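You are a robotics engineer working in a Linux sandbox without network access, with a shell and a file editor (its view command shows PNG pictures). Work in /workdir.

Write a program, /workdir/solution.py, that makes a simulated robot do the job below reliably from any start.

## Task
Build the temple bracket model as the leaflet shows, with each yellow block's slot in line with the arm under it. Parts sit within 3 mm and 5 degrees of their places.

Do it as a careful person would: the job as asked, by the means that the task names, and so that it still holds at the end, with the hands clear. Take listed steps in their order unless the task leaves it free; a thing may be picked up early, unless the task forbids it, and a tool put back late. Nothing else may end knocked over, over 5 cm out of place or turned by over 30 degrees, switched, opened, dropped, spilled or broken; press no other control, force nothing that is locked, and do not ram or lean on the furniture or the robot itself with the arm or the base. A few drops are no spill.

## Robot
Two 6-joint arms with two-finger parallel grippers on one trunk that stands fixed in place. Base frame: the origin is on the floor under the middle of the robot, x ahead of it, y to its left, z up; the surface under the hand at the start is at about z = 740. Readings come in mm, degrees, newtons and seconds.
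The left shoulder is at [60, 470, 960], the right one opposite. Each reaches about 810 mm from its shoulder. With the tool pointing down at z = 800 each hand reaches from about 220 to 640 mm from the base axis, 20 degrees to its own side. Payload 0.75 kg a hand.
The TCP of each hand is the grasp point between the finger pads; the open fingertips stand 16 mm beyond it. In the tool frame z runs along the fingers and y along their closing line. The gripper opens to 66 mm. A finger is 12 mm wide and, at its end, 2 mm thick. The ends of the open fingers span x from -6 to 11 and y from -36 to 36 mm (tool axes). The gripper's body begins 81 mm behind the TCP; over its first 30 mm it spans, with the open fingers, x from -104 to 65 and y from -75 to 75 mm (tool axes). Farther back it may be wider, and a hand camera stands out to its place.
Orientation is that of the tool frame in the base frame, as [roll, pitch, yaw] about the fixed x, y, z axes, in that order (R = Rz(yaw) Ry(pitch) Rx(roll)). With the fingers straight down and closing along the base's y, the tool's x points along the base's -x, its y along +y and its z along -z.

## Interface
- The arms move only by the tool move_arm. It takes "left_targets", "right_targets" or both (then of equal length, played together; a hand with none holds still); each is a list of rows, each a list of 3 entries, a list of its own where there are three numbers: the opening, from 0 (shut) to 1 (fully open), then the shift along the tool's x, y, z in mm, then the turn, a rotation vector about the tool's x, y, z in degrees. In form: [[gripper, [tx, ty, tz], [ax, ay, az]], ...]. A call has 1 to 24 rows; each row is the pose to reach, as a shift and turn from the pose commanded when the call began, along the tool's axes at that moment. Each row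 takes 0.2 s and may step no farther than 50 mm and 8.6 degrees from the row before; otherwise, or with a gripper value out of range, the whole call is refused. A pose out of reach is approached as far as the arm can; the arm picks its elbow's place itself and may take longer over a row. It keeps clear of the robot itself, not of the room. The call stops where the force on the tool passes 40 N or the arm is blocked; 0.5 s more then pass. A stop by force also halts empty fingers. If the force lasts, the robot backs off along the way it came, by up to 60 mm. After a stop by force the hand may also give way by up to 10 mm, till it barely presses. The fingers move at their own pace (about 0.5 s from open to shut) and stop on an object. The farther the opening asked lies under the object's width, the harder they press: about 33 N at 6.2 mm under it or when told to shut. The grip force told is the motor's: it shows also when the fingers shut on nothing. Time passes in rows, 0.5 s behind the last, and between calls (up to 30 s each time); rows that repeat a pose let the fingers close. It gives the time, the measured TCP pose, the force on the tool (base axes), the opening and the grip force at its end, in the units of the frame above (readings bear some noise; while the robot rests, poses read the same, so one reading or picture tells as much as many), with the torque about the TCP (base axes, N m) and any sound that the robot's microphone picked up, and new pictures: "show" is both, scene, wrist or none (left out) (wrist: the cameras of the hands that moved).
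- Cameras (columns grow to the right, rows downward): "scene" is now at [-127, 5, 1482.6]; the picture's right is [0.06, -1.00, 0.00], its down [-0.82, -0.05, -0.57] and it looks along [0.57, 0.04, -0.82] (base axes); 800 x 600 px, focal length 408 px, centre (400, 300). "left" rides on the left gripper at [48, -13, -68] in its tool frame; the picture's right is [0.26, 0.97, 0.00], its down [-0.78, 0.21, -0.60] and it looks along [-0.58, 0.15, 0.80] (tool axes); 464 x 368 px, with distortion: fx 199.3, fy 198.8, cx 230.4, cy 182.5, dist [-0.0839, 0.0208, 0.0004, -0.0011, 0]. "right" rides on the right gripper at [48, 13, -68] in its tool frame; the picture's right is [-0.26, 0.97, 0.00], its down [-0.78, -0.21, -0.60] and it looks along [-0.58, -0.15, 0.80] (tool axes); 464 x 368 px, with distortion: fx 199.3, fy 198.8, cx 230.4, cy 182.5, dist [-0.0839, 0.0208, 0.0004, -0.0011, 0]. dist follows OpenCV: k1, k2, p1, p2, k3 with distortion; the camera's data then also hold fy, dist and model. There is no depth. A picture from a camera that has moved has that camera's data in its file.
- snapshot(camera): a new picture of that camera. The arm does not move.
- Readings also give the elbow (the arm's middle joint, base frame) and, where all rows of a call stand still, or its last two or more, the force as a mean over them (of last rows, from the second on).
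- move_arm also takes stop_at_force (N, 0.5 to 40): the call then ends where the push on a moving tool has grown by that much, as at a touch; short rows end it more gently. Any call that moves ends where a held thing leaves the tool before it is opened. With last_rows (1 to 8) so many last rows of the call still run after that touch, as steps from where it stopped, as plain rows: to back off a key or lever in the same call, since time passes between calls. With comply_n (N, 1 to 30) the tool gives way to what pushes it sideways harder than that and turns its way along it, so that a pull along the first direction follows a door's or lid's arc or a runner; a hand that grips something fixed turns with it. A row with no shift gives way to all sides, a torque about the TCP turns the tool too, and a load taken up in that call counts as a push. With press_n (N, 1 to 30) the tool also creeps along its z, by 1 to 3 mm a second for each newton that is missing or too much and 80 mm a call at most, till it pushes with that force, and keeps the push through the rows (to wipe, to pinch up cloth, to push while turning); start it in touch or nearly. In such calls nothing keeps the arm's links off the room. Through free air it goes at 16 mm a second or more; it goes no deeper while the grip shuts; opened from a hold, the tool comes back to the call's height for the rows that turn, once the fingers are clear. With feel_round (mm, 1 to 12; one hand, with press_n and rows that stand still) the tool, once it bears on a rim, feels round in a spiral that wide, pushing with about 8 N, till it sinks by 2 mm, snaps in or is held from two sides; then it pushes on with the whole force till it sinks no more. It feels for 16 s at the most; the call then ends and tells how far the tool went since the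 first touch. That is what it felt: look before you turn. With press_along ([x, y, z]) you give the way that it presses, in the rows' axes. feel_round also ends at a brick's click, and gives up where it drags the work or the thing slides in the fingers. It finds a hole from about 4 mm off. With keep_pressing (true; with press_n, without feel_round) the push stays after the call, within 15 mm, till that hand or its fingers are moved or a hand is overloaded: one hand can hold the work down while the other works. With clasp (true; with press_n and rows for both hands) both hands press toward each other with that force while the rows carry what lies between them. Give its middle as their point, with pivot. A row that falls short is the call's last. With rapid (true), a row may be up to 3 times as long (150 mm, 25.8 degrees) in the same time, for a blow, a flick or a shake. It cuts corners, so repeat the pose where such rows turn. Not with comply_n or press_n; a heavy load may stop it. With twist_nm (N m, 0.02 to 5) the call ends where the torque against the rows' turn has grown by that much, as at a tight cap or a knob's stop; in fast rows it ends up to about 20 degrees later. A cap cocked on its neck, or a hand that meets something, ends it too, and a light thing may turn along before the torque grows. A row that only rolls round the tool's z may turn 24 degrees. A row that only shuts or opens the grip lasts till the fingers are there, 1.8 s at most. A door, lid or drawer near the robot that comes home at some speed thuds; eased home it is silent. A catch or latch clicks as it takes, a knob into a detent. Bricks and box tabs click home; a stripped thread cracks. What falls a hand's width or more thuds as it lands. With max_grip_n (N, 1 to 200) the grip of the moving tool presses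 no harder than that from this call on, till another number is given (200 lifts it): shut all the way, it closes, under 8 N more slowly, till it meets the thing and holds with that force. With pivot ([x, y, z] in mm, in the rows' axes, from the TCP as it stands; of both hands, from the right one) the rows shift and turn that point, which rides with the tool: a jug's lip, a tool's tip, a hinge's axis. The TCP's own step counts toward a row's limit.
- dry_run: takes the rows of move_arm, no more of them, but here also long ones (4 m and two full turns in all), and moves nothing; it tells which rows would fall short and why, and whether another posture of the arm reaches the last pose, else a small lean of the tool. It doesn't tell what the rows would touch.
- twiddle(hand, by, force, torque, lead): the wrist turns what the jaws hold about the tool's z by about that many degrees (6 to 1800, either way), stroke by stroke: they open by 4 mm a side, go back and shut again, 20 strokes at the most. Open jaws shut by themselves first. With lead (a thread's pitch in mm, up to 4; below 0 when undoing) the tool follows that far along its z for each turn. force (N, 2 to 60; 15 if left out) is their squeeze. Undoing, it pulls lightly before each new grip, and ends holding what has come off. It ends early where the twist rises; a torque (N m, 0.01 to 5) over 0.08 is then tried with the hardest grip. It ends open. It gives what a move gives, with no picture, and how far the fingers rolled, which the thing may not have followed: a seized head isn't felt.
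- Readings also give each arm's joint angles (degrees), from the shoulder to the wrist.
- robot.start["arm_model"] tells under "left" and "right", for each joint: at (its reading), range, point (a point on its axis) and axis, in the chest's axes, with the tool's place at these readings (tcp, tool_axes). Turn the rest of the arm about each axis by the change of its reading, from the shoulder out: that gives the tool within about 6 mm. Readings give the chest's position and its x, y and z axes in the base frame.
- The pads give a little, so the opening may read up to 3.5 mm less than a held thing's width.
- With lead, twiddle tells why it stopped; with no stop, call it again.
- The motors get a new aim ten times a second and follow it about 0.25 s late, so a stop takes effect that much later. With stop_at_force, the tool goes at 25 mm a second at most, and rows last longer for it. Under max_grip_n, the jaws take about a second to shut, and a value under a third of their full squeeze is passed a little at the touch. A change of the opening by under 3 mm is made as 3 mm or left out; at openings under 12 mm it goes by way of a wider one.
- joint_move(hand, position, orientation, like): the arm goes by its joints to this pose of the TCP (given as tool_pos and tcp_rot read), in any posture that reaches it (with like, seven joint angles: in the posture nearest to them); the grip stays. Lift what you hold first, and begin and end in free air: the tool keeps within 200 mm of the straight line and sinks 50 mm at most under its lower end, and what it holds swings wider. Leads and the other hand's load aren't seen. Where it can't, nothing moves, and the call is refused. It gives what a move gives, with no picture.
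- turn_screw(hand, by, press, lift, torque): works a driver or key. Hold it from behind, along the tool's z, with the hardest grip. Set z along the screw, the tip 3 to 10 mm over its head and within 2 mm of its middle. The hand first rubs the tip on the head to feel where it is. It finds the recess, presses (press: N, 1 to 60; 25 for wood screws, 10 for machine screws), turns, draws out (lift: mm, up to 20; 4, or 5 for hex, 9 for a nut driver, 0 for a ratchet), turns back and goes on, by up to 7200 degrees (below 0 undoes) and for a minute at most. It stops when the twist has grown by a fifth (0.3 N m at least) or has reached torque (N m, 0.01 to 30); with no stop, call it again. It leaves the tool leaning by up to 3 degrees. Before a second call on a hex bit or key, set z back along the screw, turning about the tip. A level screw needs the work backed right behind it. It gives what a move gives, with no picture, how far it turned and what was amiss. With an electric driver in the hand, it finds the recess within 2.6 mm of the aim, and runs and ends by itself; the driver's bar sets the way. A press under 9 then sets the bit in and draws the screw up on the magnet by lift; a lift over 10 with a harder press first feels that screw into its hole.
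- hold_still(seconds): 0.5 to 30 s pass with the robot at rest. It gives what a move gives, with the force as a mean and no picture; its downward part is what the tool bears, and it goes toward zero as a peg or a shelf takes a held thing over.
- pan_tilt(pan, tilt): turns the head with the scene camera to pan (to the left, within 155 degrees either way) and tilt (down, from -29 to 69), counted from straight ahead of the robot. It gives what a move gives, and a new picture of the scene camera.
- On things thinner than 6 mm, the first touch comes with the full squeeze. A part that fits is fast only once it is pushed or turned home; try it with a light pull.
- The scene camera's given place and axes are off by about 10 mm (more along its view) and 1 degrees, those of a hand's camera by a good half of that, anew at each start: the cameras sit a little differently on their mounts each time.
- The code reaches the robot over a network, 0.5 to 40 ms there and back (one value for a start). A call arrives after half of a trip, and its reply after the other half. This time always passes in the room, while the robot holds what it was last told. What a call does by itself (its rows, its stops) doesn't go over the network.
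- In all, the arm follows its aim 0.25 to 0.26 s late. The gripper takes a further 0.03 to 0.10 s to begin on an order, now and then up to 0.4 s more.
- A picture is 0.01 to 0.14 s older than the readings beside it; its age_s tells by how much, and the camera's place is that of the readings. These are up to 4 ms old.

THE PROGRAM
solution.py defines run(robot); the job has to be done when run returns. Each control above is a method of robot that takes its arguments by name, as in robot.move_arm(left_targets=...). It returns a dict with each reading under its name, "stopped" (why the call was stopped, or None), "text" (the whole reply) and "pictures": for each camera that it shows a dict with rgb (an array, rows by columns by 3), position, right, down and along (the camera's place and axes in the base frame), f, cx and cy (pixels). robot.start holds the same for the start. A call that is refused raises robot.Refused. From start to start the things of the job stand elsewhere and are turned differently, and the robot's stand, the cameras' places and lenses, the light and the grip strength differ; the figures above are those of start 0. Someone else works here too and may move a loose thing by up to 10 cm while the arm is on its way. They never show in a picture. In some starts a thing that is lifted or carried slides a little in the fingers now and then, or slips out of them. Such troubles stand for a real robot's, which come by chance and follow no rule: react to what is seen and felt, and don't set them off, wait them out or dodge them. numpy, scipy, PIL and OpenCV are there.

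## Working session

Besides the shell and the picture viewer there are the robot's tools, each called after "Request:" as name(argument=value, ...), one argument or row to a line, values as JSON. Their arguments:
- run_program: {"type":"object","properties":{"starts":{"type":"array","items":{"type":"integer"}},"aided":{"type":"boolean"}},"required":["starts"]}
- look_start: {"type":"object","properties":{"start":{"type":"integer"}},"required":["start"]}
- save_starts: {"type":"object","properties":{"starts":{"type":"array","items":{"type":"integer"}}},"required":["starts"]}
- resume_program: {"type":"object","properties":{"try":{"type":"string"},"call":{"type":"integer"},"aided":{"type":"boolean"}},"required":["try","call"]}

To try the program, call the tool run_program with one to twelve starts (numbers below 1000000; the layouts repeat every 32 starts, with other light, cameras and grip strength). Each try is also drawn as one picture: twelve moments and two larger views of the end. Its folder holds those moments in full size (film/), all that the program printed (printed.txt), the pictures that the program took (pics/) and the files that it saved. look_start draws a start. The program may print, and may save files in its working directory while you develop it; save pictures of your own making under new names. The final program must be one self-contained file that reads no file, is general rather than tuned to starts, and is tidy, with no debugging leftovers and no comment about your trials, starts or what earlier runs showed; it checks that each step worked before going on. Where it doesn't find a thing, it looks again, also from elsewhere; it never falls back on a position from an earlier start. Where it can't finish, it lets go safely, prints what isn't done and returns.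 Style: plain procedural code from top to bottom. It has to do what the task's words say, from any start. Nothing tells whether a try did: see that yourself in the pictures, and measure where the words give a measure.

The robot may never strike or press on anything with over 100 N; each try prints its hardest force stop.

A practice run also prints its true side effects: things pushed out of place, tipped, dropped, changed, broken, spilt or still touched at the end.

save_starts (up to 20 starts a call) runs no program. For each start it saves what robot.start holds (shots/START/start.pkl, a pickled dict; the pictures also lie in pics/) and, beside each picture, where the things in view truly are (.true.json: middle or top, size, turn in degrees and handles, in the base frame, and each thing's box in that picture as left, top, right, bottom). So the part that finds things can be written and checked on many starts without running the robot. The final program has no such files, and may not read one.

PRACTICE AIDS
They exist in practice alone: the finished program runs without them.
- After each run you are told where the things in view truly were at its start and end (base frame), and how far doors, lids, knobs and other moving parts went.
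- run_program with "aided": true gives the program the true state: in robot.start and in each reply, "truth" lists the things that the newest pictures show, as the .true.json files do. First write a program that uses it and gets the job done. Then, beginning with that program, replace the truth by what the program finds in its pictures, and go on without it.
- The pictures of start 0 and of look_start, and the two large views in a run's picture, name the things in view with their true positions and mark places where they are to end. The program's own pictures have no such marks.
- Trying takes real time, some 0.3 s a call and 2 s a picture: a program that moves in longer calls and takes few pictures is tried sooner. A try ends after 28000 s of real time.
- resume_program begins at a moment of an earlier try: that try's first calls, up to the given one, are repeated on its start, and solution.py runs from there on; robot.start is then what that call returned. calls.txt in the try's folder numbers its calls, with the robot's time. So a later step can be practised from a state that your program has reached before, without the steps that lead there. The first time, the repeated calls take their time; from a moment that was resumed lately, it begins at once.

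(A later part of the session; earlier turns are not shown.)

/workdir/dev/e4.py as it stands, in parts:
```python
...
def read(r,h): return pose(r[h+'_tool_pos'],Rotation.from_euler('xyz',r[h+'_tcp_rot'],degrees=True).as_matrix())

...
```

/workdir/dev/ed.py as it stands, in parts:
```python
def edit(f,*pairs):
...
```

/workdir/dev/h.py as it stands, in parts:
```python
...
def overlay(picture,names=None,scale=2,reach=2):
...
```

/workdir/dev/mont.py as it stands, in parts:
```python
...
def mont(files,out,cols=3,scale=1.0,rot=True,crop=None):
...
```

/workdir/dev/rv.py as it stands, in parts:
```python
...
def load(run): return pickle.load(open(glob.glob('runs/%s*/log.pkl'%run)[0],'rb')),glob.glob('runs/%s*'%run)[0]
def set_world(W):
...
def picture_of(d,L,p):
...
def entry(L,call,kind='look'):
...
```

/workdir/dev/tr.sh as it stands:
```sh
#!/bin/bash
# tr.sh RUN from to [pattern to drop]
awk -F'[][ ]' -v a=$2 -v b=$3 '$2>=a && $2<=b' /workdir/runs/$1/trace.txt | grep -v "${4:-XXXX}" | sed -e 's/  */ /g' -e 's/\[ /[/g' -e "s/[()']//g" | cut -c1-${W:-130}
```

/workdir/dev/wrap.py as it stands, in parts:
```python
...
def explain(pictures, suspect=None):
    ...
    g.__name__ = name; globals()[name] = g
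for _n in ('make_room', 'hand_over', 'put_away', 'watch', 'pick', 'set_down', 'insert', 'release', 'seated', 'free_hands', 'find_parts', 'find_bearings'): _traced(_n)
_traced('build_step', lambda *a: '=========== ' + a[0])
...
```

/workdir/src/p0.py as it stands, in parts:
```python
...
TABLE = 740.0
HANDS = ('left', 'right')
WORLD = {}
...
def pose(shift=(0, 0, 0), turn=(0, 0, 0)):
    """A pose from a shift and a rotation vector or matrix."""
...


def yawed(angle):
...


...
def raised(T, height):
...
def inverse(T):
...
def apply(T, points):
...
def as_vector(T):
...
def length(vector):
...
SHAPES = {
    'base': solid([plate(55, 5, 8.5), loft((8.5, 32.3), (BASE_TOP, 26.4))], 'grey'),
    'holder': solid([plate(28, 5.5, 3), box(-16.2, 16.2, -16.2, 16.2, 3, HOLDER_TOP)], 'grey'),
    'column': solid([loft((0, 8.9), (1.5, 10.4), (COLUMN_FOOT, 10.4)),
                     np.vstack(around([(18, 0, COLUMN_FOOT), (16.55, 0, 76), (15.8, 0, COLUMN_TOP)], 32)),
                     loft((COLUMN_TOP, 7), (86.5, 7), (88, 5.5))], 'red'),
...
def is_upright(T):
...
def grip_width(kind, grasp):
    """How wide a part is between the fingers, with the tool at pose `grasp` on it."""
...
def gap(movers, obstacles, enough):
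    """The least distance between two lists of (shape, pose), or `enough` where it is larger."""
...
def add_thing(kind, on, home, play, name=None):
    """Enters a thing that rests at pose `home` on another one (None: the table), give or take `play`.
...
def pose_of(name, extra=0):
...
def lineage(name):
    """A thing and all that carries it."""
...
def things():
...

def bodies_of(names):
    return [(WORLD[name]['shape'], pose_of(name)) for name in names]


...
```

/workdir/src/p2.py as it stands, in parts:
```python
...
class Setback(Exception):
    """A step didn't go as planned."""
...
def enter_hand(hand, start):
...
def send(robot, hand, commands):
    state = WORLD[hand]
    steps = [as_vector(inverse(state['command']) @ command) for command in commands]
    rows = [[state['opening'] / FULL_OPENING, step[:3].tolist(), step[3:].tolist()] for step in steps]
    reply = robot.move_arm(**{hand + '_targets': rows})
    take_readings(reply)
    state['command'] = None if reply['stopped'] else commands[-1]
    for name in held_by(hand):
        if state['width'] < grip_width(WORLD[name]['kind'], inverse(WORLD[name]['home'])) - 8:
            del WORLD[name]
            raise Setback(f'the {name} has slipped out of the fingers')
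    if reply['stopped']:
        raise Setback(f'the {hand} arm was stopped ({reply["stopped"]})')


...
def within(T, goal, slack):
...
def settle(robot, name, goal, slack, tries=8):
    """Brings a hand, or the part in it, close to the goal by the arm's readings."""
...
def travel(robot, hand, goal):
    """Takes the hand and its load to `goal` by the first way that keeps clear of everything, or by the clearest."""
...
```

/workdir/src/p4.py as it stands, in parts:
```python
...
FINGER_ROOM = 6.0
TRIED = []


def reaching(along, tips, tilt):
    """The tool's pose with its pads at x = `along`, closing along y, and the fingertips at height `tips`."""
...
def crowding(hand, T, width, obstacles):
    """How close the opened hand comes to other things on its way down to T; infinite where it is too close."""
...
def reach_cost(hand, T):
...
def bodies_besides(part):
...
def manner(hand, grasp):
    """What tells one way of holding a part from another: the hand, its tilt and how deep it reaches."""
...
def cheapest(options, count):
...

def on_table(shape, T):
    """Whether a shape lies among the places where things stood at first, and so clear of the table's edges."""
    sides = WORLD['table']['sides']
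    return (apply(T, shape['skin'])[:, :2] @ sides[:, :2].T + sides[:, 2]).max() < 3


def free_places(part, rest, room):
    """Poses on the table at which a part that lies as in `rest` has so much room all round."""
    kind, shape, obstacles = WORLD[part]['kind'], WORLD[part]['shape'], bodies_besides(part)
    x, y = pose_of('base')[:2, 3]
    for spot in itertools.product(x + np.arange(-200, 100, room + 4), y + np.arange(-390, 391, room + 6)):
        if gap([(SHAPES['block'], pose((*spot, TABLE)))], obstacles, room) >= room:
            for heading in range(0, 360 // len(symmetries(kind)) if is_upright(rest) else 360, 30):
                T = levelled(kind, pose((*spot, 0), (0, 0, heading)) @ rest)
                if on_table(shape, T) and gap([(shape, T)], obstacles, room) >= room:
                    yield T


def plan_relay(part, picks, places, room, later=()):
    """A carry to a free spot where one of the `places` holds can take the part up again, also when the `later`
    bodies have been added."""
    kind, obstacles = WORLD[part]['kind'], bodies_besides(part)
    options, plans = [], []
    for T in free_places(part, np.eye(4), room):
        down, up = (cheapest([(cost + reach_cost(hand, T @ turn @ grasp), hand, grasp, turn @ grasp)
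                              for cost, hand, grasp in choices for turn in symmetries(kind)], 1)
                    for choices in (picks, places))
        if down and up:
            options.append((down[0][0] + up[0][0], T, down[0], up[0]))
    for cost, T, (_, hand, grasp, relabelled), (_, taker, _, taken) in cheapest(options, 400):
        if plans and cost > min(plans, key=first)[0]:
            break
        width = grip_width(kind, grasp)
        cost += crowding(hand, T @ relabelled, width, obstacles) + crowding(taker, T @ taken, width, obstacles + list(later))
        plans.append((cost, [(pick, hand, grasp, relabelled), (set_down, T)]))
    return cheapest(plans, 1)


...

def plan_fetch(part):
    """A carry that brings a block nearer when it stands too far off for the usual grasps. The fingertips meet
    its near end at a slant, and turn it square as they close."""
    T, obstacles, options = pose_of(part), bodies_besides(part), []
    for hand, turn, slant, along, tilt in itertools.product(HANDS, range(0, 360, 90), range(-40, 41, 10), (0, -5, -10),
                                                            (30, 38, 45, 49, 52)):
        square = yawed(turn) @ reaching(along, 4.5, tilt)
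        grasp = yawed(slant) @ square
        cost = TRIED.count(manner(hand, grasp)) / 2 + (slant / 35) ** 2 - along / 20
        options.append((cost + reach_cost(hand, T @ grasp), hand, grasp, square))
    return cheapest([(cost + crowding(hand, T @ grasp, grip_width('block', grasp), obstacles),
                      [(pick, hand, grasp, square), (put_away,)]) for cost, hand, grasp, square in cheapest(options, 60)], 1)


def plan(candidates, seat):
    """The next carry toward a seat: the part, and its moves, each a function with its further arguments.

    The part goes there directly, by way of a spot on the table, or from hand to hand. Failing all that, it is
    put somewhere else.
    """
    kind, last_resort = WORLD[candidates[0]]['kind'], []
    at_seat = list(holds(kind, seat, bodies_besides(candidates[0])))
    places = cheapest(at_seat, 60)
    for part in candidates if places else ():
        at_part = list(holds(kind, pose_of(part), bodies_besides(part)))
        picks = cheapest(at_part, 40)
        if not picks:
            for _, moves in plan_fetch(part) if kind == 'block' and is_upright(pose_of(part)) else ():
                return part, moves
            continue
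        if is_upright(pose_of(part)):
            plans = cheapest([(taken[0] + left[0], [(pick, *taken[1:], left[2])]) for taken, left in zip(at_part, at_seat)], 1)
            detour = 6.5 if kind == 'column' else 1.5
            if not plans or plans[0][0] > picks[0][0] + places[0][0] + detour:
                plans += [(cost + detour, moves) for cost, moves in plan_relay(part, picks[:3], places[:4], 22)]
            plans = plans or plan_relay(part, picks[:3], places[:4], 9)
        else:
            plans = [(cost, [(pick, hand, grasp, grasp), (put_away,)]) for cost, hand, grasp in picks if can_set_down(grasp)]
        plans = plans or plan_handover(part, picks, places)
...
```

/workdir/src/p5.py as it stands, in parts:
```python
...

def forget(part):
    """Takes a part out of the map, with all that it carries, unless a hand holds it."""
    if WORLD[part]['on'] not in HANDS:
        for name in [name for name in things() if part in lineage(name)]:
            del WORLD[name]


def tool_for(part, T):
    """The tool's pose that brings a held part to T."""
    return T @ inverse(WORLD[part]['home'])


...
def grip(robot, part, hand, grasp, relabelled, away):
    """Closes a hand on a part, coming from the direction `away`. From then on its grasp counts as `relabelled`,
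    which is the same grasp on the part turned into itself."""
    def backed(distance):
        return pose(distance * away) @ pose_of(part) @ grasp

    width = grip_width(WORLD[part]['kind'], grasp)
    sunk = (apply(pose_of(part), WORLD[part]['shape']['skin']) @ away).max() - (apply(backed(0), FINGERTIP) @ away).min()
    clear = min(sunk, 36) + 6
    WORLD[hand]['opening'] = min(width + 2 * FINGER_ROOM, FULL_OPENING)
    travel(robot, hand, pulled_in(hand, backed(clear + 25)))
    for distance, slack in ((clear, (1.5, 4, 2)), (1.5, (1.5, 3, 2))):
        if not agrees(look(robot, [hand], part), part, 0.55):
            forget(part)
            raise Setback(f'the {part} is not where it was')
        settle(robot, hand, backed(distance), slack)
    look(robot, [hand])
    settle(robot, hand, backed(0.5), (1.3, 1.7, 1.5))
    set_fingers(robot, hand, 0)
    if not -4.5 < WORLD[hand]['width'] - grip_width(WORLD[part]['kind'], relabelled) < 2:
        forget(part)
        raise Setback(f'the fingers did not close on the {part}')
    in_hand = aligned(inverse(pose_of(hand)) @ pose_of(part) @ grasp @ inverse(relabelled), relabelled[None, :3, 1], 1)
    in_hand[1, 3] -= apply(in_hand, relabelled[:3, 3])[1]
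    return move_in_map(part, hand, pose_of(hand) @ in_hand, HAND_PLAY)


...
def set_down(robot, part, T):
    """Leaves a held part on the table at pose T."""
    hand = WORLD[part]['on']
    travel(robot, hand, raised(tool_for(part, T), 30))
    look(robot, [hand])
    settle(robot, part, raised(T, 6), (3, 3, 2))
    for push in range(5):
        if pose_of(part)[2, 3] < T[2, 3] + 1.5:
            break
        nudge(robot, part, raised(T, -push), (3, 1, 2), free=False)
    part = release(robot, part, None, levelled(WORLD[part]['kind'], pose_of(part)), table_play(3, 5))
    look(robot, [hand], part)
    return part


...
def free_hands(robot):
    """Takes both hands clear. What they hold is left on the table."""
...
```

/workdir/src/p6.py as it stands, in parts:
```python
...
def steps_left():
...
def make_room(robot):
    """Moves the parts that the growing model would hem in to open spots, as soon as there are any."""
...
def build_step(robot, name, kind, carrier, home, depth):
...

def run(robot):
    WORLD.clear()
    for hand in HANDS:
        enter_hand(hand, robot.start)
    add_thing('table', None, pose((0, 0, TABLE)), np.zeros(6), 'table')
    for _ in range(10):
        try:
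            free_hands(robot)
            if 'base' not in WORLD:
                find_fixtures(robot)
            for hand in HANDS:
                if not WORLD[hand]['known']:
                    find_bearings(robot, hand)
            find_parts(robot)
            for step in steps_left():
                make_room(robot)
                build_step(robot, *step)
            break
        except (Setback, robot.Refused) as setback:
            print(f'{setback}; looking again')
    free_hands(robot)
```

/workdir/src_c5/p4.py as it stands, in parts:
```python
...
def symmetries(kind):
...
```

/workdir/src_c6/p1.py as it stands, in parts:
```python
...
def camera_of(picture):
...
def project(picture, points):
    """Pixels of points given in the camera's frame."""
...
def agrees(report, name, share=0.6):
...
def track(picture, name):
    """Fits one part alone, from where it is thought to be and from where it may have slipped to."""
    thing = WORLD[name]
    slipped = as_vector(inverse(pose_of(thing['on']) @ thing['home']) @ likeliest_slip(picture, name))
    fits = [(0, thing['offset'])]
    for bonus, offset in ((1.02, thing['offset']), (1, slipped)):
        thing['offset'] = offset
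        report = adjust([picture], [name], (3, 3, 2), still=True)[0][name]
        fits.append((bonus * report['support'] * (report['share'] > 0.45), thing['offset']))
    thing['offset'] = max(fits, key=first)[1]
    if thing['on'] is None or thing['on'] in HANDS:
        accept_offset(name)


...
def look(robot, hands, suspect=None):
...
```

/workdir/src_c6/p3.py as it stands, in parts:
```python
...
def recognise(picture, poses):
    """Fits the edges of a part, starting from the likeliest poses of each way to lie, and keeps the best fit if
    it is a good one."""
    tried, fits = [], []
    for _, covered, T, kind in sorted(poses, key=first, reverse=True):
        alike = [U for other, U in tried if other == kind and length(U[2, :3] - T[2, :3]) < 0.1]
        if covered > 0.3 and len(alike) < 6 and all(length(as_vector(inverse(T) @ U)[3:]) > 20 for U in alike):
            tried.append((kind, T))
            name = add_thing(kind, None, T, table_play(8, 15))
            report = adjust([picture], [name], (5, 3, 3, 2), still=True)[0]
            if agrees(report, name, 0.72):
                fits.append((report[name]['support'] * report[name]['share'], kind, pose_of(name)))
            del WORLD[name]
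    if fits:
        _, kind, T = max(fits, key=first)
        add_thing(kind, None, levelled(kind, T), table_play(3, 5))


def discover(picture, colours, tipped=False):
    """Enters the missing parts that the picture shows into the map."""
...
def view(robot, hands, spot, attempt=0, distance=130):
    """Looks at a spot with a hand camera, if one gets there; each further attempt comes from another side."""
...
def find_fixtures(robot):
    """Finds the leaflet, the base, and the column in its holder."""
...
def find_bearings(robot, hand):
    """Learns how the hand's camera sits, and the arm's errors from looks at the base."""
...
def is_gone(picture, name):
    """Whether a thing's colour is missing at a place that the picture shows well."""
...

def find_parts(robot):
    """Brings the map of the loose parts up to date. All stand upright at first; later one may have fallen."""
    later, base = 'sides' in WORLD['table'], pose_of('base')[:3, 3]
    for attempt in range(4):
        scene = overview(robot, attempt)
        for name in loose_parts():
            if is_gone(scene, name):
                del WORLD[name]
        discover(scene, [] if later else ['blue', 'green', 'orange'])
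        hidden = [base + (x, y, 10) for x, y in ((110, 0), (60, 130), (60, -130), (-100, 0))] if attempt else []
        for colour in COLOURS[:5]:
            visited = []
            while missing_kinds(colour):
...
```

View /workdir/pics/a.png

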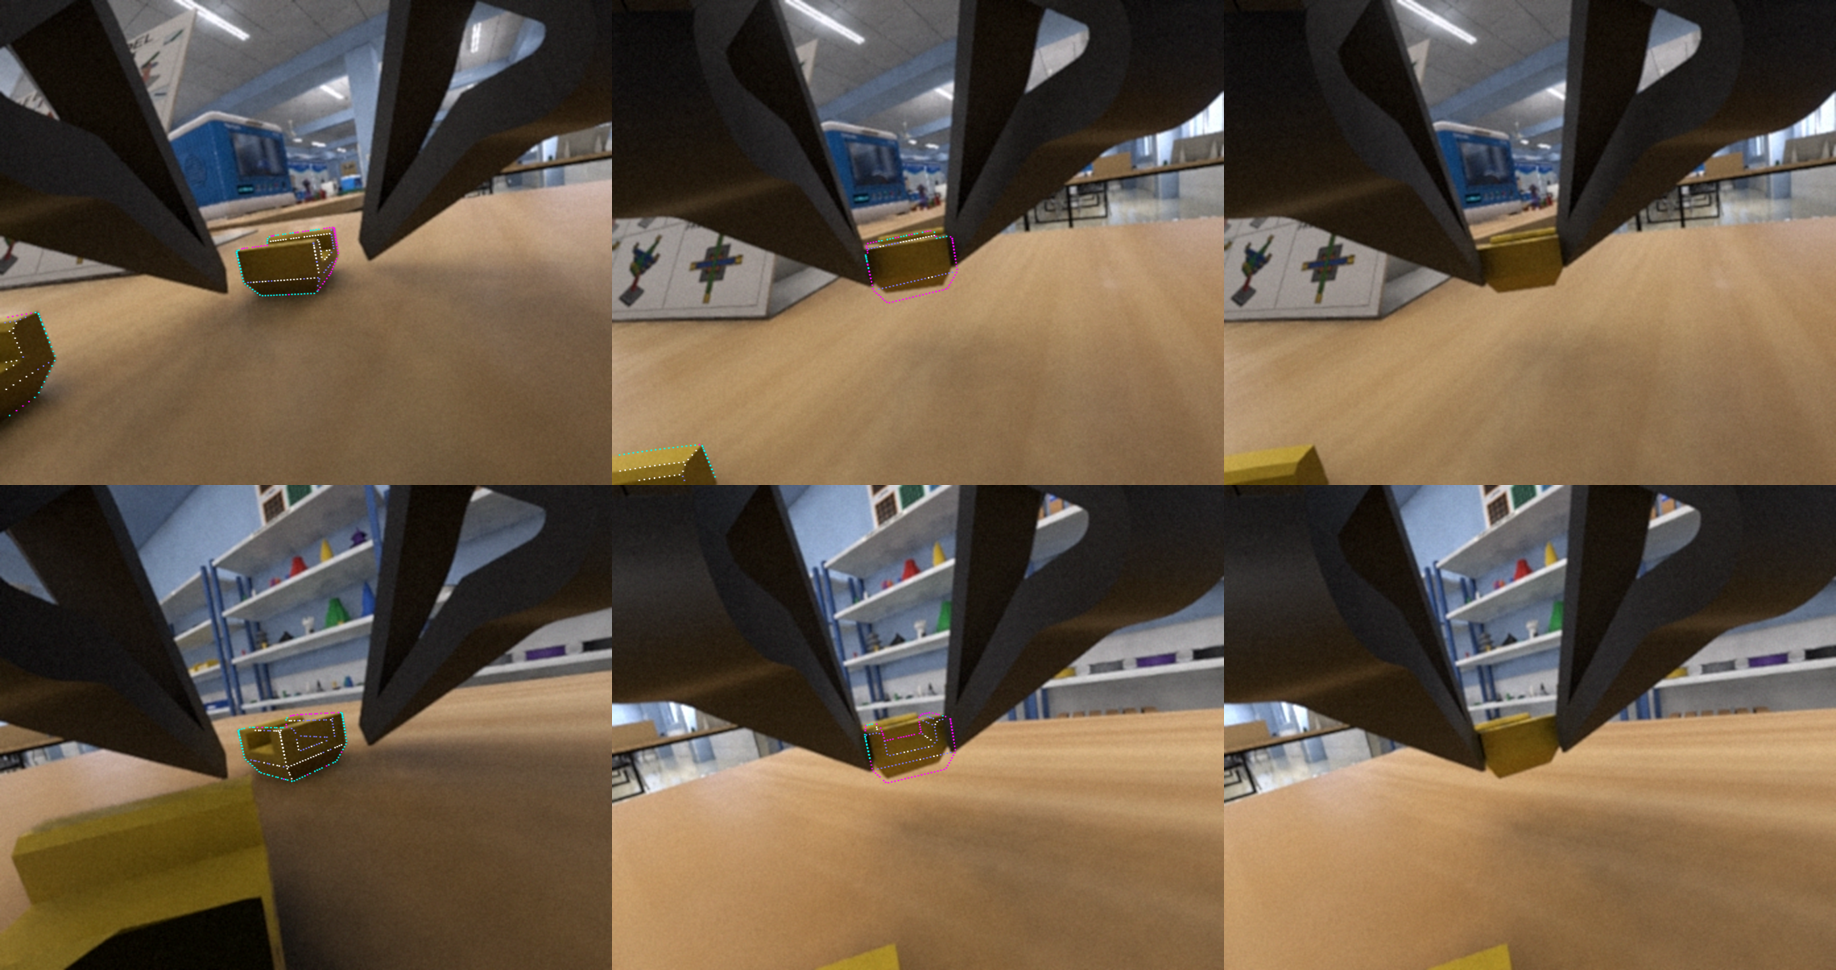

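```bash
cd /workdir; W=200 dev/tr.sh 023_start9 0 60 'glide\|travel\|nudge' | grep -n 'discover\|k12' | head -30; grep '^\[14[89]\|^\[15[0-3]' runs/023_start9/trace.txt | cut -c1-200; echo; W=170 dev/tr.sh 023_start3 150 193 'XX' | head -60
```

```text
2:[6 12] discover scene [column1, [362.6 -107.7 30. ]]
3:[6 12] discover scene [lB1, [479.6 317.3 90. ], mB1, [385.2 312. 90. ], sB1, [363.7 132.3 90. ], lG1, [538.1 309.2 84. ], mG1, [433.3 265.4 84. ], sG1, [332.5 315.8 105. ], capital1, [379.6 -202.5 15.
11:[22 46] discover scene []
13:[25 52] discover left []
15:[30 64] discover right [k1, [451. -105.2 61. ], k2, [447.8 -157.2 100.4], k3, [503.6 -299.3 76.7], k4, [515.6 -87.1 121.9], k5, [491.7 -237.5 121.2], k6, [592.1 -60.6 126.1], k7, [557.8 -162.4 121.9]]
17:[35 76] discover left [k8, [445.1 -24.7 79.1], k9, [327.5 -8.4 117.8]]
19:[40 88] discover right [k10, [674.4 -133.6 101.7]]
21:[43 94] discover right [k11, [415.2 -292.9 96. ], k12, [630.3 -314.6 163.8]]
[148 237]   look ('r', '[0. 0. 0. 0. 0. 0.]') 0.2s k9:89/0.30
[148 237] SETBACK in pick the block 9 is not seen in the fingers
[148 237] free_hands 
[148 237] put_away 
[148 237] set_down 
[148 237] travel ('right', '[ 577.4 -233.4  791.4]', '[ 39.1  63.1  60.8 -58.4  51.7 100.4]')
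[150 241]   look ('r', '[-0.  -0.3  0.3  0.1 -0.  -0.1]') 0.2s k9:86/0.31
[151 242]     glide [ -1.3   1.6 -25.5] err [ 5.5  1.5 11.3  0.5 -1.4 -0.2]
[152 243]     nudge [ -6.   -1.6 -11.6] err [ 6.   1.8 11.6  0.2 -1.1 -0. ] 
[153 244]     nudge [ -6.   -1.8 -11.6] err [ 5.8  1.7 11.6  0.6 -1.   0.6] 

[150 230] look r, [0.1 -0. 0.6 -0. 0. 0.1] 0.3s k1:111/0.87
[150 230] pick 
[150 230] travel right, [230. -470. 1010.], [-1.9 -19.6 117.3 4.3 86. -0.3]
[152 237] travel left, [327.3 43.6 805.5], [-71.9 73.3 36.3 39.9 96.6 -126.4]
[156 245] look l, [0.6 -2.8 -1.7 0.4 -0.3 0. ] 0.2s mG1:19/0.71 k3:71/0.84
[157 246] glide [1.9 3.9 -25.7] err [-0.2 2.1 -1. 0.3 0.3 -0.2]
[158 247] nudge [0.2 -2.1 1. ] err [-1.7 0.5 -1.1 -0.5 0.8 -0. ] 
[159 248] nudge [1.7 -0.5 1.1] err [0.4 -0.3 -0.1 -0.6 0.3 -0.2] 
[160 248] look l, [0.7 0.1 -0.1 -0.1 -0. 0. ] 0.3s base:70/0.75 lB1:9/0.64 k3:91/0.90
[161 249] glide [0.1 0.5 -17.5] err [-0.2 -0. -1.1 -0.2 0.2 -0.1]
[162 249] look l, [-0.2 -0.2 -0.1 -0. 0. -0.1] 0.1s base:48/0.74 lG1:9/0.71
[163 251] SETBACK in pick the fingers did not close on the block 3
[163 251] free_hands 
[165 253] glide [0. 0. 38.] err [-0.4 -0.5 1.4 -0.2 0.2 -0.2]
[165 253] travel left, [230. 470. 1010.], [-2.2 -22.9 118.9 2.7 83.9 -0.6]
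[168 262] pick 
[168 262] travel right, [435.8 -233. 805.5], [33.8 35.6 114.7 -135.4 21.7 153.3]
[172 271] look r, [0.7 -0.3 -0.1 0.5 0.2 0.6] 0.3s k9:85/0.81
[173 272] glide [2.6 -0.4 -24.1] err [-0.7 -0.1 -0. 0.3 0.2 0.1]
[174 272] look r, [0.3 -0.3 -0.2 0.1 -0. 0.1] 0.3s base:26/0.70 k9:88/0.93
[175 274] glide [1. 0. -17.9] err [-1.2 0.7 -0.2 -0. 0.1 0.3]
[176 274] look r, [0.2 -0.3 -0.2 -0. -0.1 0.1] 0.1s 
[178 276] glide [0. 0. 35.] err [-0.4 -0.5 -2. 0. 0.2 -0.1]
[179 276] look r, [-0.5 0.1 -0. 0.1 0. -0.1] 0.2s base:72/0.69 k3:47/0.22
[179 276] SETBACK in pick the block 3 is not seen in the fingers
[179 276] free_hands 
[180 278] glide [0. 0. 38.] err [-0.1 -0.1 -1.4 0.5 0. -0.3]
[180 278] put_away 
[180 278] set_down 
[180 278] travel right, [352. 54. 792.2], [69.8 68.1 49.5 -48.2 61.5 98.5]
[184 287] look r, [-1.6 1.9 -0. -0.2 0.4 0.1] 0.3s holder:47/0.39 lG1:17/0.02 k3:61/0.23
[185 288] glide [0.7 -2.9 -23.3] err [4.4 2.6 10.8 0.9 -1.1 0.2]
[186 289] nudge [-4.8 -2.9 -11. ] err [4.9 3. 10.9 0.7 -0.6 0.3] 
[187 290] nudge [-4.9 -3. -10.9] err [4.8 2.8 11. 0.9 -0.6 0.2] 
[188 290] nudge [-4.8 -2.8 -11. ] err [4.7 2.6 11. 1. -0.6 -0.1] 
[189 291] nudge [-4.7 -2.6 -11. ] err [4.7 2.6 11. 0.9 -0.6 -0. ] 
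[190 292] nudge [-4.7 -2.6 -11. ] err [4.5 2.6 11. 0.6 -0.9 -0. ] 
[191 293] nudge [-4.5 -2.6 -11. ] err [4.2 2.8 11. 1.4 -0.3 0.4] 
[192 293] nudge [-4.2 -2.8 -11. ] err [4.1 2.6 11. 1.1 -0.7 0.4] 
[193 294] nudge [-4.1 -2.6 -11. ] err [4.1 2.6 11. 1. -0.8 0.2] 
[193 294] SETBACK in set_down the right hand does not get to its place
[193 294] SETBACK in put_away the right hand does not get to its place
[193 294] SETBACK in free_hands the right hand does not get to its place
[193 294] Traceback most recent call last:
```

```bash
cd /workdir; cat > dev/z5.py <<'E'
from rv import *
L,d=load('023_start9')
l=entry(L,21,'discover'); P=picture_of(d,L,l[1][0]); set_world(l[3]); ims=[overlay(P)]
_adj=adjust
def adjust(p,n,*a,**k):
    r=_adj(p,n,*a,**k); print(n,as_vector(pose_of(n[0]))[[0,1,5]],r[0]); return r
set_world(l[2]); discover(P,['yellow'])
ims.append(cv2.resize(P['rgb'],None,fx=2,fy=2,interpolation=cv2.INTER_CUBIC))
mont(ims,'pics/a.png',2,1)
E
python3 dev/z5.py | sed -e 's/np.float64//g' | cut -c1-170
```

```text
(no output)
```

View /workdir/pics/a.png

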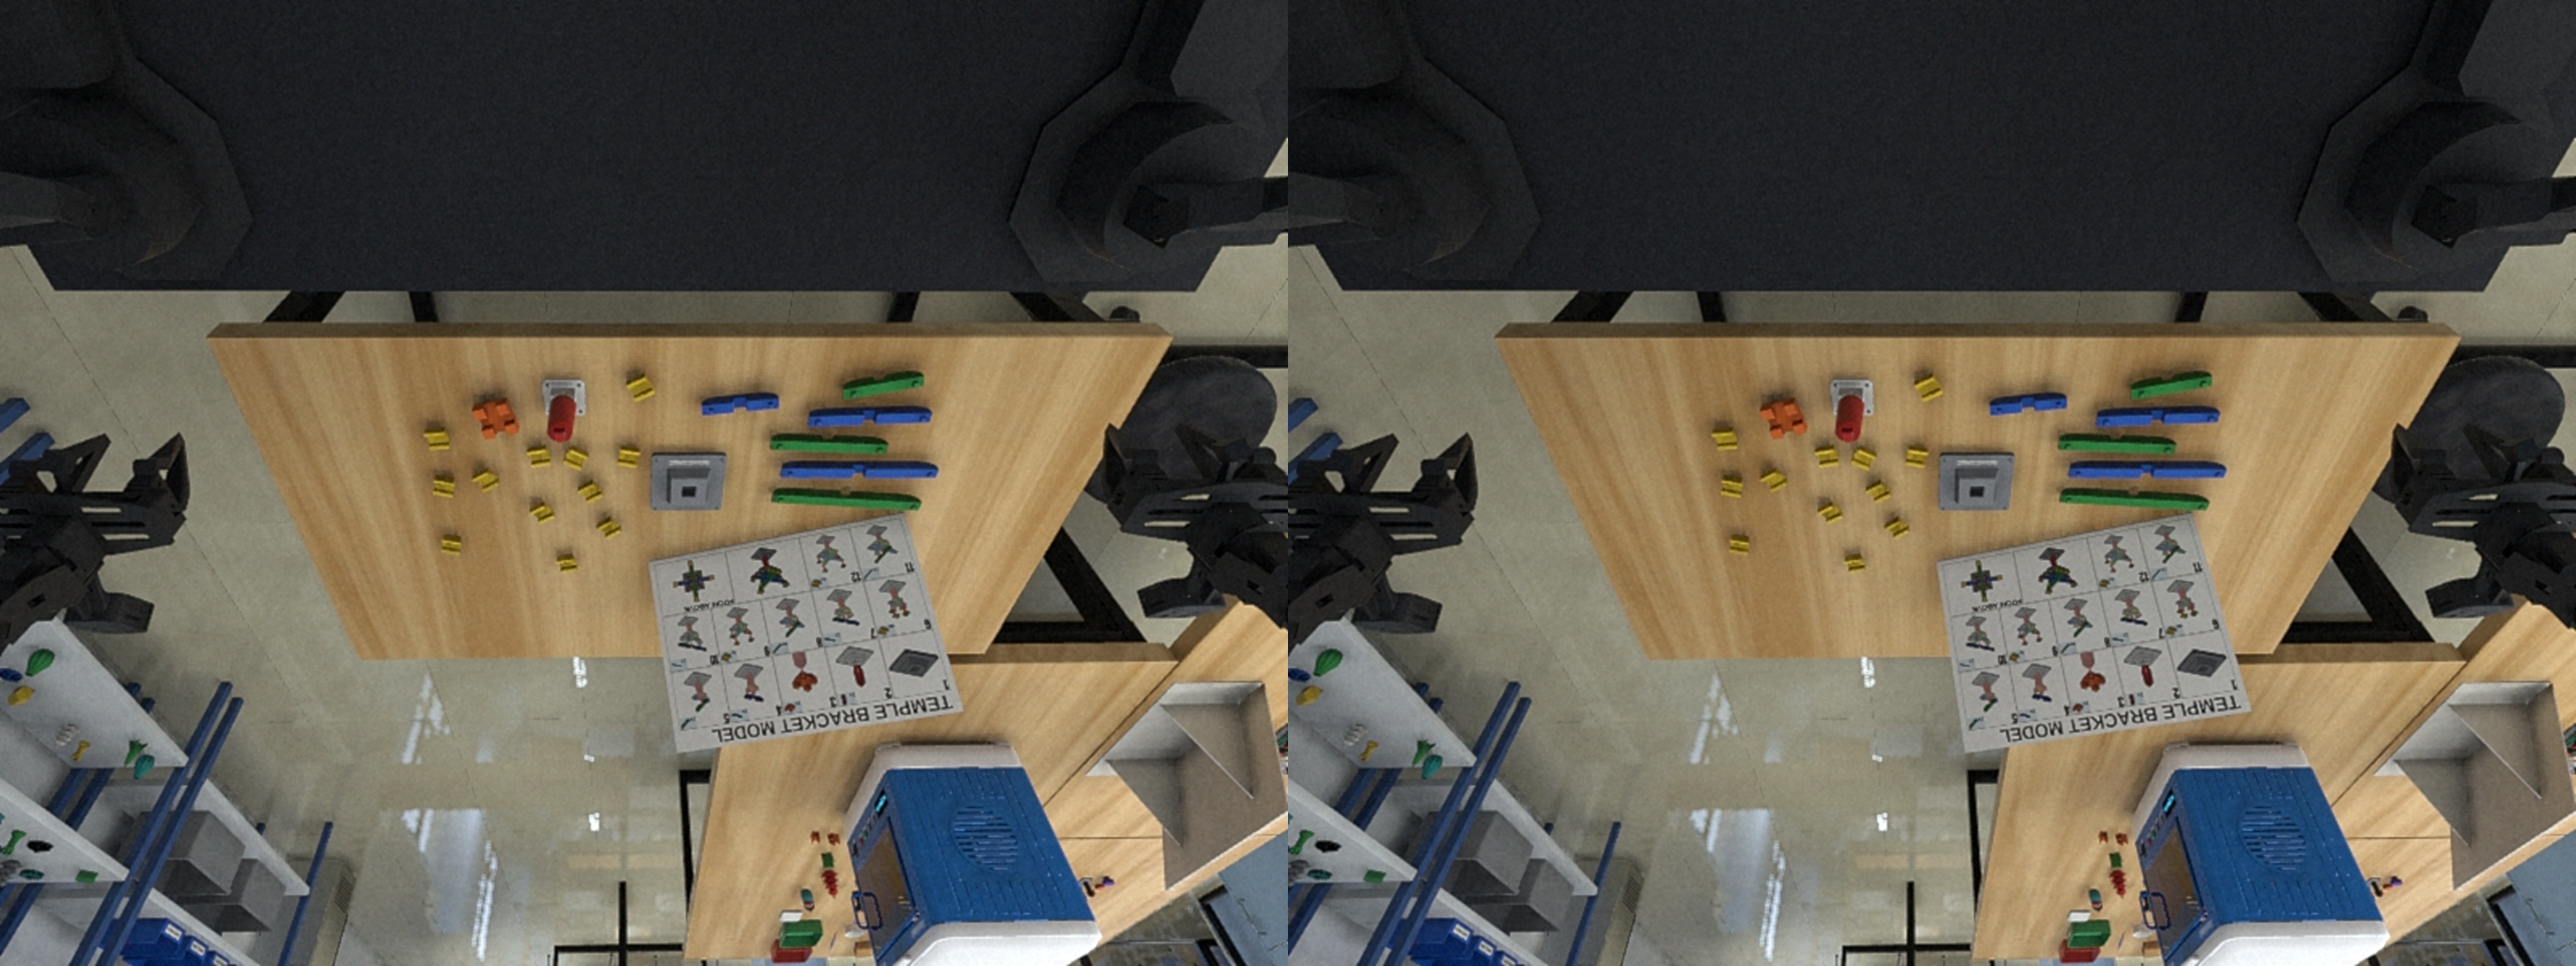

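```bash
cd /workdir; for f in runs/023_start9/pics/*scene.json; do echo $f $(cat $f | tr -d ' \n' | cut -c1-260); done; sed -i 's/entry(L,21,/entry(L,43,/' dev/z5.py; python3 dev/z5.py | sed -e 's/np.float64//g' | cut -c1-170
```

```text
runs/023_start9/pics/000_scene.json {"position":[-119.0,20.6,1495.9],"right":[0.2272,-0.9738,0.0],"down":[-0.7074,-0.165,-0.6873],"along":[0.6693,0.1562,-0.7264],"f":402.2,"cx":400.0,"cy":300.0,"age_s":0.036}
runs/023_start9/pics/008_scene.json {"position":[-120.3,-0.1,1490.6],"right":[-0.0014,-1.0,0.0],"down":[-0.7659,0.001,-0.643],"along":[0.643,-0.0009,-0.7659],"f":402.2,"cx":400.0,"cy":300.0,"age_s":0.033}
runs/023_start9/pics/029_scene.json {"position":[-120.3,-0.1,1490.6],"right":[-0.0015,-1.0,0.0],"down":[-0.7659,0.0011,-0.643],"along":[0.643,-0.001,-0.7659],"f":402.2,"cx":400.0,"cy":300.0,"age_s":0.033}
```

View /workdir/pics/a.png

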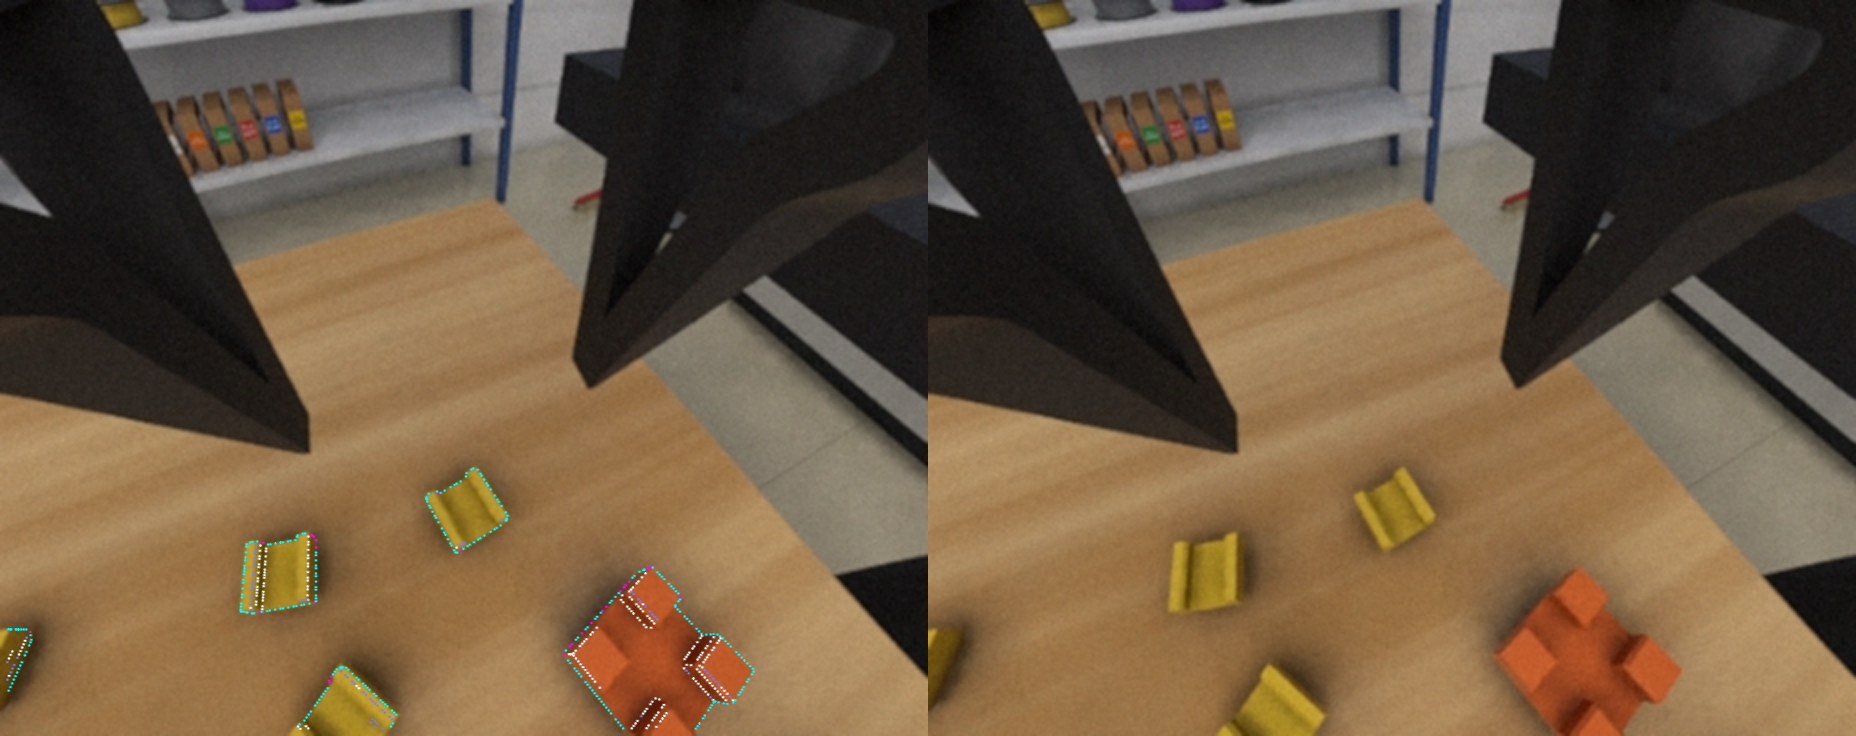

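```bash
cd /workdir; cat > e_tmp.py <<'E'
from dev.ed import *
s=open('src/p4.py').read()
a=s.index('def plan_fetch'); b=s.index('def plan(candidates')
s=s[:a]+s[b:]
open('src/p4.py','w').write(s)
edit('src/p4.py',
("""        picks = cheapest(at_part, 40)
        if not picks:
            for _, moves in plan_fetch(part) if kind == 'block' and is_upright(pose_of(part)) else ():
                return part, moves
            continue
""","""        picks = cheapest(at_part, 40) or slanting_holds(part)
        if not picks:
            continue
"""),
("def on_table(shape, T):",'''def slanting_holds(part):
    """Holds for a block that stands too far off to be met squarely: on its near end, or across its corners."""
    T, obstacles, options = pose_of(part), bodies_besides(part), []
    if WORLD[part]['kind'] != 'block' or not is_upright(T):
        return []
    sites = list(itertools.product((0, 10, 20), (0, -5, -10))) + [(32, 0), (40, -3), (45, -5)]
    for hand, turn, side, (slant, along), tilt in itertools.product(HANDS, range(0, 360, 90), (1, -1), sites,
                                                                    (30, 38, 45, 49, 52)):
        grasp = yawed(turn + side * slant) @ reaching(along, 4.5, tilt)
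        cost = TRIED.count(manner(hand, grasp)) / 2 + (slant / 35) ** 2 - along / 20
        options.append((cost + reach_cost(hand, T @ grasp), hand, grasp))
    return cheapest([(cost + crowding(hand, T @ grasp, grip_width('block', grasp), obstacles), hand, grasp)
                     for cost, hand, grasp in cheapest(options, 60)], 3)


def squeezed(kind, grasp):
    """A grasp once the fingers have closed: a block that they meet at a small slant turns square and slips ahead."""
    slant = (np.degrees(np.arctan2(grasp[1, 1], grasp[0, 1])) + 45) % 90 - 45
    if kind != 'block' or abs(slant) > 25:
        return grasp
    return yawed(-slant) @ pose(-abs(slant) / 4 * grasp[:3, 2] * (1, 1, 0)) @ grasp


def on_table(shape, T):'''),
("""        down, up = (cheapest([(cost + reach_cost(hand, T @ turn @ grasp), hand, grasp, turn @ grasp)
                              for cost, hand, grasp in choices for turn in symmetries(kind)], 1)
                    for choices in (picks, places))
""","""        down, up = (cheapest([(cost + reach_cost(hand, T @ held), hand, grasp, held) for cost, hand, grasp, held in choices], 1)
                    for choices in (picks, places))
"""),
("""    options, plans = [], []
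    for T in free_places""","""    picks, places = ([(cost, hand, grasp, turn @ squeezed(kind, grasp)) for cost, hand, grasp in choices
                      for turn in symmetries(kind)] for choices in (picks, places))
    options, plans = [], []
    for T in free_places"""))
edit('src/p5.py',
("""    width = grip_width(WORLD[part]['kind'], grasp)
    sunk""","""    kind, planned = WORLD[part]['kind'], pose_of(part)
    width, relabelled = grip_width(kind, grasp), squeezed(kind, relabelled)
    sunk"""),
("""            raise Setback(f'the {part} is not where it was')
""","""            raise Setback(f'the {part} is not where it was')
        if not within(pose_of(part), planned, (25, 25, 25)):
            raise Setback(f'the {part} lies otherwise than it seemed')
"""),
("grip_width(WORLD[part]['kind'], relabelled) < 2","grip_width(kind, relabelled) < 2"))
edit('src/p2.py',("state['width'] < grip_width(WORLD[name]['kind'], inverse(WORLD[name]['home'])) - 8:","state['width'] < 0.6 * grip_width(WORLD[name]['kind'], inverse(WORLD[name]['home'])):"))
edit('src/p1.py',
('''    """Fits one part alone, from where it is thought to be and from where it may have slipped to."""''',
 '''    """Fits one part alone, from where it is thought to be and from where it may have slipped to. A block on the
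    table may also have its slot the other way."""'''),
("""    fits = [(0, thing['offset'])]
    for bonus, offset in ((1.02, thing['offset']), (1, slipped)):
        thing['offset'] = offset
        report = adjust([picture], [name], (3, 3, 2), still=True)[0][name]
        fits.append((bonus * report['support'] * (report['share'] > 0.45), thing['offset']))
    thing['offset'] = max(fits, key=first)[1]
""","""    starts = [(1.02, thing['home'], thing['offset']), (1, thing['home'], slipped)]
    if thing['kind'] == 'block' and thing['on'] is None and is_upright(thing['home']):
        starts.append((0.85, pose_of(name) @ yawed(90), np.zeros(6)))
    fits = [(0, thing['home'], thing['offset'])]
    for bonus, thing['home'], thing['offset'] in starts:
        report = adjust([picture], [name], (3, 3, 2), still=True)[0][name]
        fits.append((bonus * report['support'] * (report['share'] > 0.45), thing['home'], thing['offset']))
    _, thing['home'], thing['offset'] = max(fits, key=first)
"""))
edit('src/p3.py',
("""    if fits:
        _, kind, T = max(fits, key=first)
        add_thing""","""    for _, kind, T in sorted(fits, key=first)[-1:]:
        pixels = project(picture, apply(inverse(camera_of(picture)) @ T, SHAPES[kind]['skin']))
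        if ((pixels > 0) & (pixels < picture['image'].shape[1::-1])).all(1).mean() > (0.95 if kind == 'block' else 0.6):
            add_thing"""))
E
python3 e_tmp.py; rm e_tmp.py
cat > dev/z6.py <<'E'
# how well does the quarter turn show in the looks at loose blocks?
from rv import *
res=[]
for run in sys.argv[1:]:
    L,d=load(run)
    for l in L:
        if l[0]=='look' and l[4] and l[4].startswith('block') and l[3].get(l[4],{}).get('on',1) is None:
            P=picture_of(d,L,l[1][0]); set_world(l[3]); n=l[4]; T=pose_of(n); s=[]
            for a in (0,90):
                WORLD[n].update(home=T@yawed(a),offset=np.zeros(6)); r=adjust([P],[n],(3,3,2),still=True)[0][n]; s.append((r['support'],r['share']))
            res.append((s[1][0]/max(s[0][0],1),run[-6:],l[1][0]['call'],s[0][1],s[1][1]))
res.sort(reverse=True); print(len(res),np.percentile([r[0] for r in res],[10,50,90]))
for r in res[:12]: print('%.2f %s %d %.2f %.2f'%r)
E
python3 dev/z6.py 023_start9 022_start4 022_start5 022_start3
```

```text
149 [0.34 0.44 0.59]
2.42 start9 140 0.58 0.94
1.74 start9 142 0.73 0.94
0.98 start5 200 0.00 0.00
0.80 start4 648 0.80 0.68
0.79 start4 967 0.68 0.56
0.76 start4 644 0.68 0.53
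0.69 start9 68 0.86 0.64
0.63 start4 680 0.95 0.71
0.63 start3 225 0.98 0.78
0.62 start4 210 0.91 0.71
0.61 start4 329 0.91 0.64
0.60 start4 316 0.10 0.12
```

```bash
cd /workdir; cat > e_tmp.py <<'E'
from dev.ed import *
edit('src/p4.py',
("TRIED = []\n","TRIED, SHUNNED = [], []  # holds and spots on the table that have let the robot down\n"),
("        if gap([(SHAPES['block'], pose((*spot, TABLE)))], obstacles, room) >= room:",
 "        if (gap([(SHAPES['block'], pose((*spot, TABLE)))], obstacles, room) >= room\n                and all(length(spot - other) > 60 for other in SHUNNED)):"))
edit('src/p5.py',
("""    hand = WORLD[part]['on']
    travel(robot, hand, raised(tool_for(part, T), 30))
    look(robot, [hand])
    settle(robot, part, raised(T, 6), (3, 3, 2))
""","""    hand = WORLD[part]['on']
    SHUNNED.append(T[:2, 3])
    travel(robot, hand, raised(tool_for(part, T), 30))
    look(robot, [hand])
    settle(robot, part, raised(T, 6), (3, 3, 2))
    SHUNNED.pop()
"""))
edit('src/p3.py',
("def find_parts(robot):",'''def check_model(robot, scene):
    """Takes out of the map what has left the model. The head's picture raises the doubt, and a close look decides."""
    for name in reversed([name for name in things() if 'base' in lineage(name)[1:]]):
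        if name in WORLD and is_gone(scene, name):
            picture = view(robot, HANDS, apply(pose_of(name), WORLD[name]['shape']['middle']))
            if picture and not agrees(explain([picture], name), name, 0.5) and is_gone(picture, name):
                forget(name)


def find_parts(robot):'''),
("""        discover(scene, [] if later""","""        check_model(robot, scene)
        discover(scene, [] if later"""))
s=open('src/p5.py').read()
a=s.index('def forget'); b=s.index('def tool_for')
forget=s[a:b]; open('src/p5.py','w').write(s[:a]+s[b:])
edit('src/p0.py',("def bodies_of(names):",forget+"def bodies_of(names):"))
s=open('src/p6.py').read()
s=s[:s.index('def run(robot)')]+'''def work(robot):
    """Takes stock and makes the steps that are left. Tells whether none was left."""
    free_hands(robot)
    if 'base' not in WORLD:
        find_fixtures(robot)
    for hand in HANDS:
        if not WORLD[hand]['known']:
            find_bearings(robot, hand)
    find_parts(robot)
    steps = steps_left()
    for step in steps:
        make_room(robot)
        build_step(robot, *step)
    return not steps


def let_go(robot):
    """Ends with the hands empty and, if they can get there, at the sides."""
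    for _ in range(3):
        try:
            return free_hands(robot)
        except (Setback, robot.Refused) as setback:
            print(setback)
    for hand in HANDS:
        robot.move_arm(**{hand + '_targets': [[0.9, [0, 0, 0], [0, 0, 0]]] * 3})


def run(robot):
    for record in (WORLD, TRIED, SHUNNED):
        record.clear()
    for hand in HANDS:
        enter_hand(hand, robot.start)
    add_thing('table', None, pose((0, 0, TABLE)), np.zeros(6), 'table')
    rounds = []
    while rounds.count(len(steps_left())) < 8:
        rounds.append(len(steps_left()))
        try:
            if work(robot):
                break
        except (Setback, robot.Refused) as setback:
            print(f'{setback}; looking again')
    let_go(robot)
    print('not done: ' + ', '.join(step[0] for step in steps_left()) if steps_left() else 'the model is built')
'''
open('src/p6.py','w').write(s)
E
python3 e_tmp.py; rm e_tmp.py; sed -i "s/'free_hands', 'find_parts',/'free_hands', 'check_model', 'find_parts',/" dev/wrap.py; dev/mk.sh; cat dev/ins.py | head -30
```

```text
1875 solution.py
import sys,glob,re,collections
import numpy as np
R=collections.defaultdict(list)
for pre in sys.argv[1:]:
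  for d in sorted(glob.glob('/workdir/runs/%s*'%pre)):
    step=None;n=0;last=None;mode=None
    for l in open(d+'/trace.txt'):
        if '=====' in l: step=l.split('the ',1)[1].strip(); step='block' if 'block' in step else step
        w=l.split()
        if len(w)<3: continue
        if w[2]=='insert': mode='i';n=0
        if w[2]=='seated': mode='s'; R[step].append([d.split('start')[1],n,last,None])
        if w[2]=='misfit':
            v=np.array(re.findall(r'-?\d+\.\d*',l.split('misfit')[1]),float)
            if mode=='i': n+=1; last=v
            elif mode=='s': R[step][-1][3]=v
for k,v in R.items():
    ok=[r for r in v if r[3] is not None and r[3][6]<1.8 and abs(r[3][2])<2.5]
    print(k,len(v),'ok',len(ok),'looks %.1f max %d'%(np.mean([r[1] for r in v]),max(r[1] for r in v)),'heights',sorted(int(round(r[2][2])) for r in v) if k!='block' else np.bincount([max(0,int(round(r[2][2]))) for r in v]).tolist())
    for r in v:
        if not any(r is o for o in ok): print('    bad',r[0],r[1],r[2],r[3])
```

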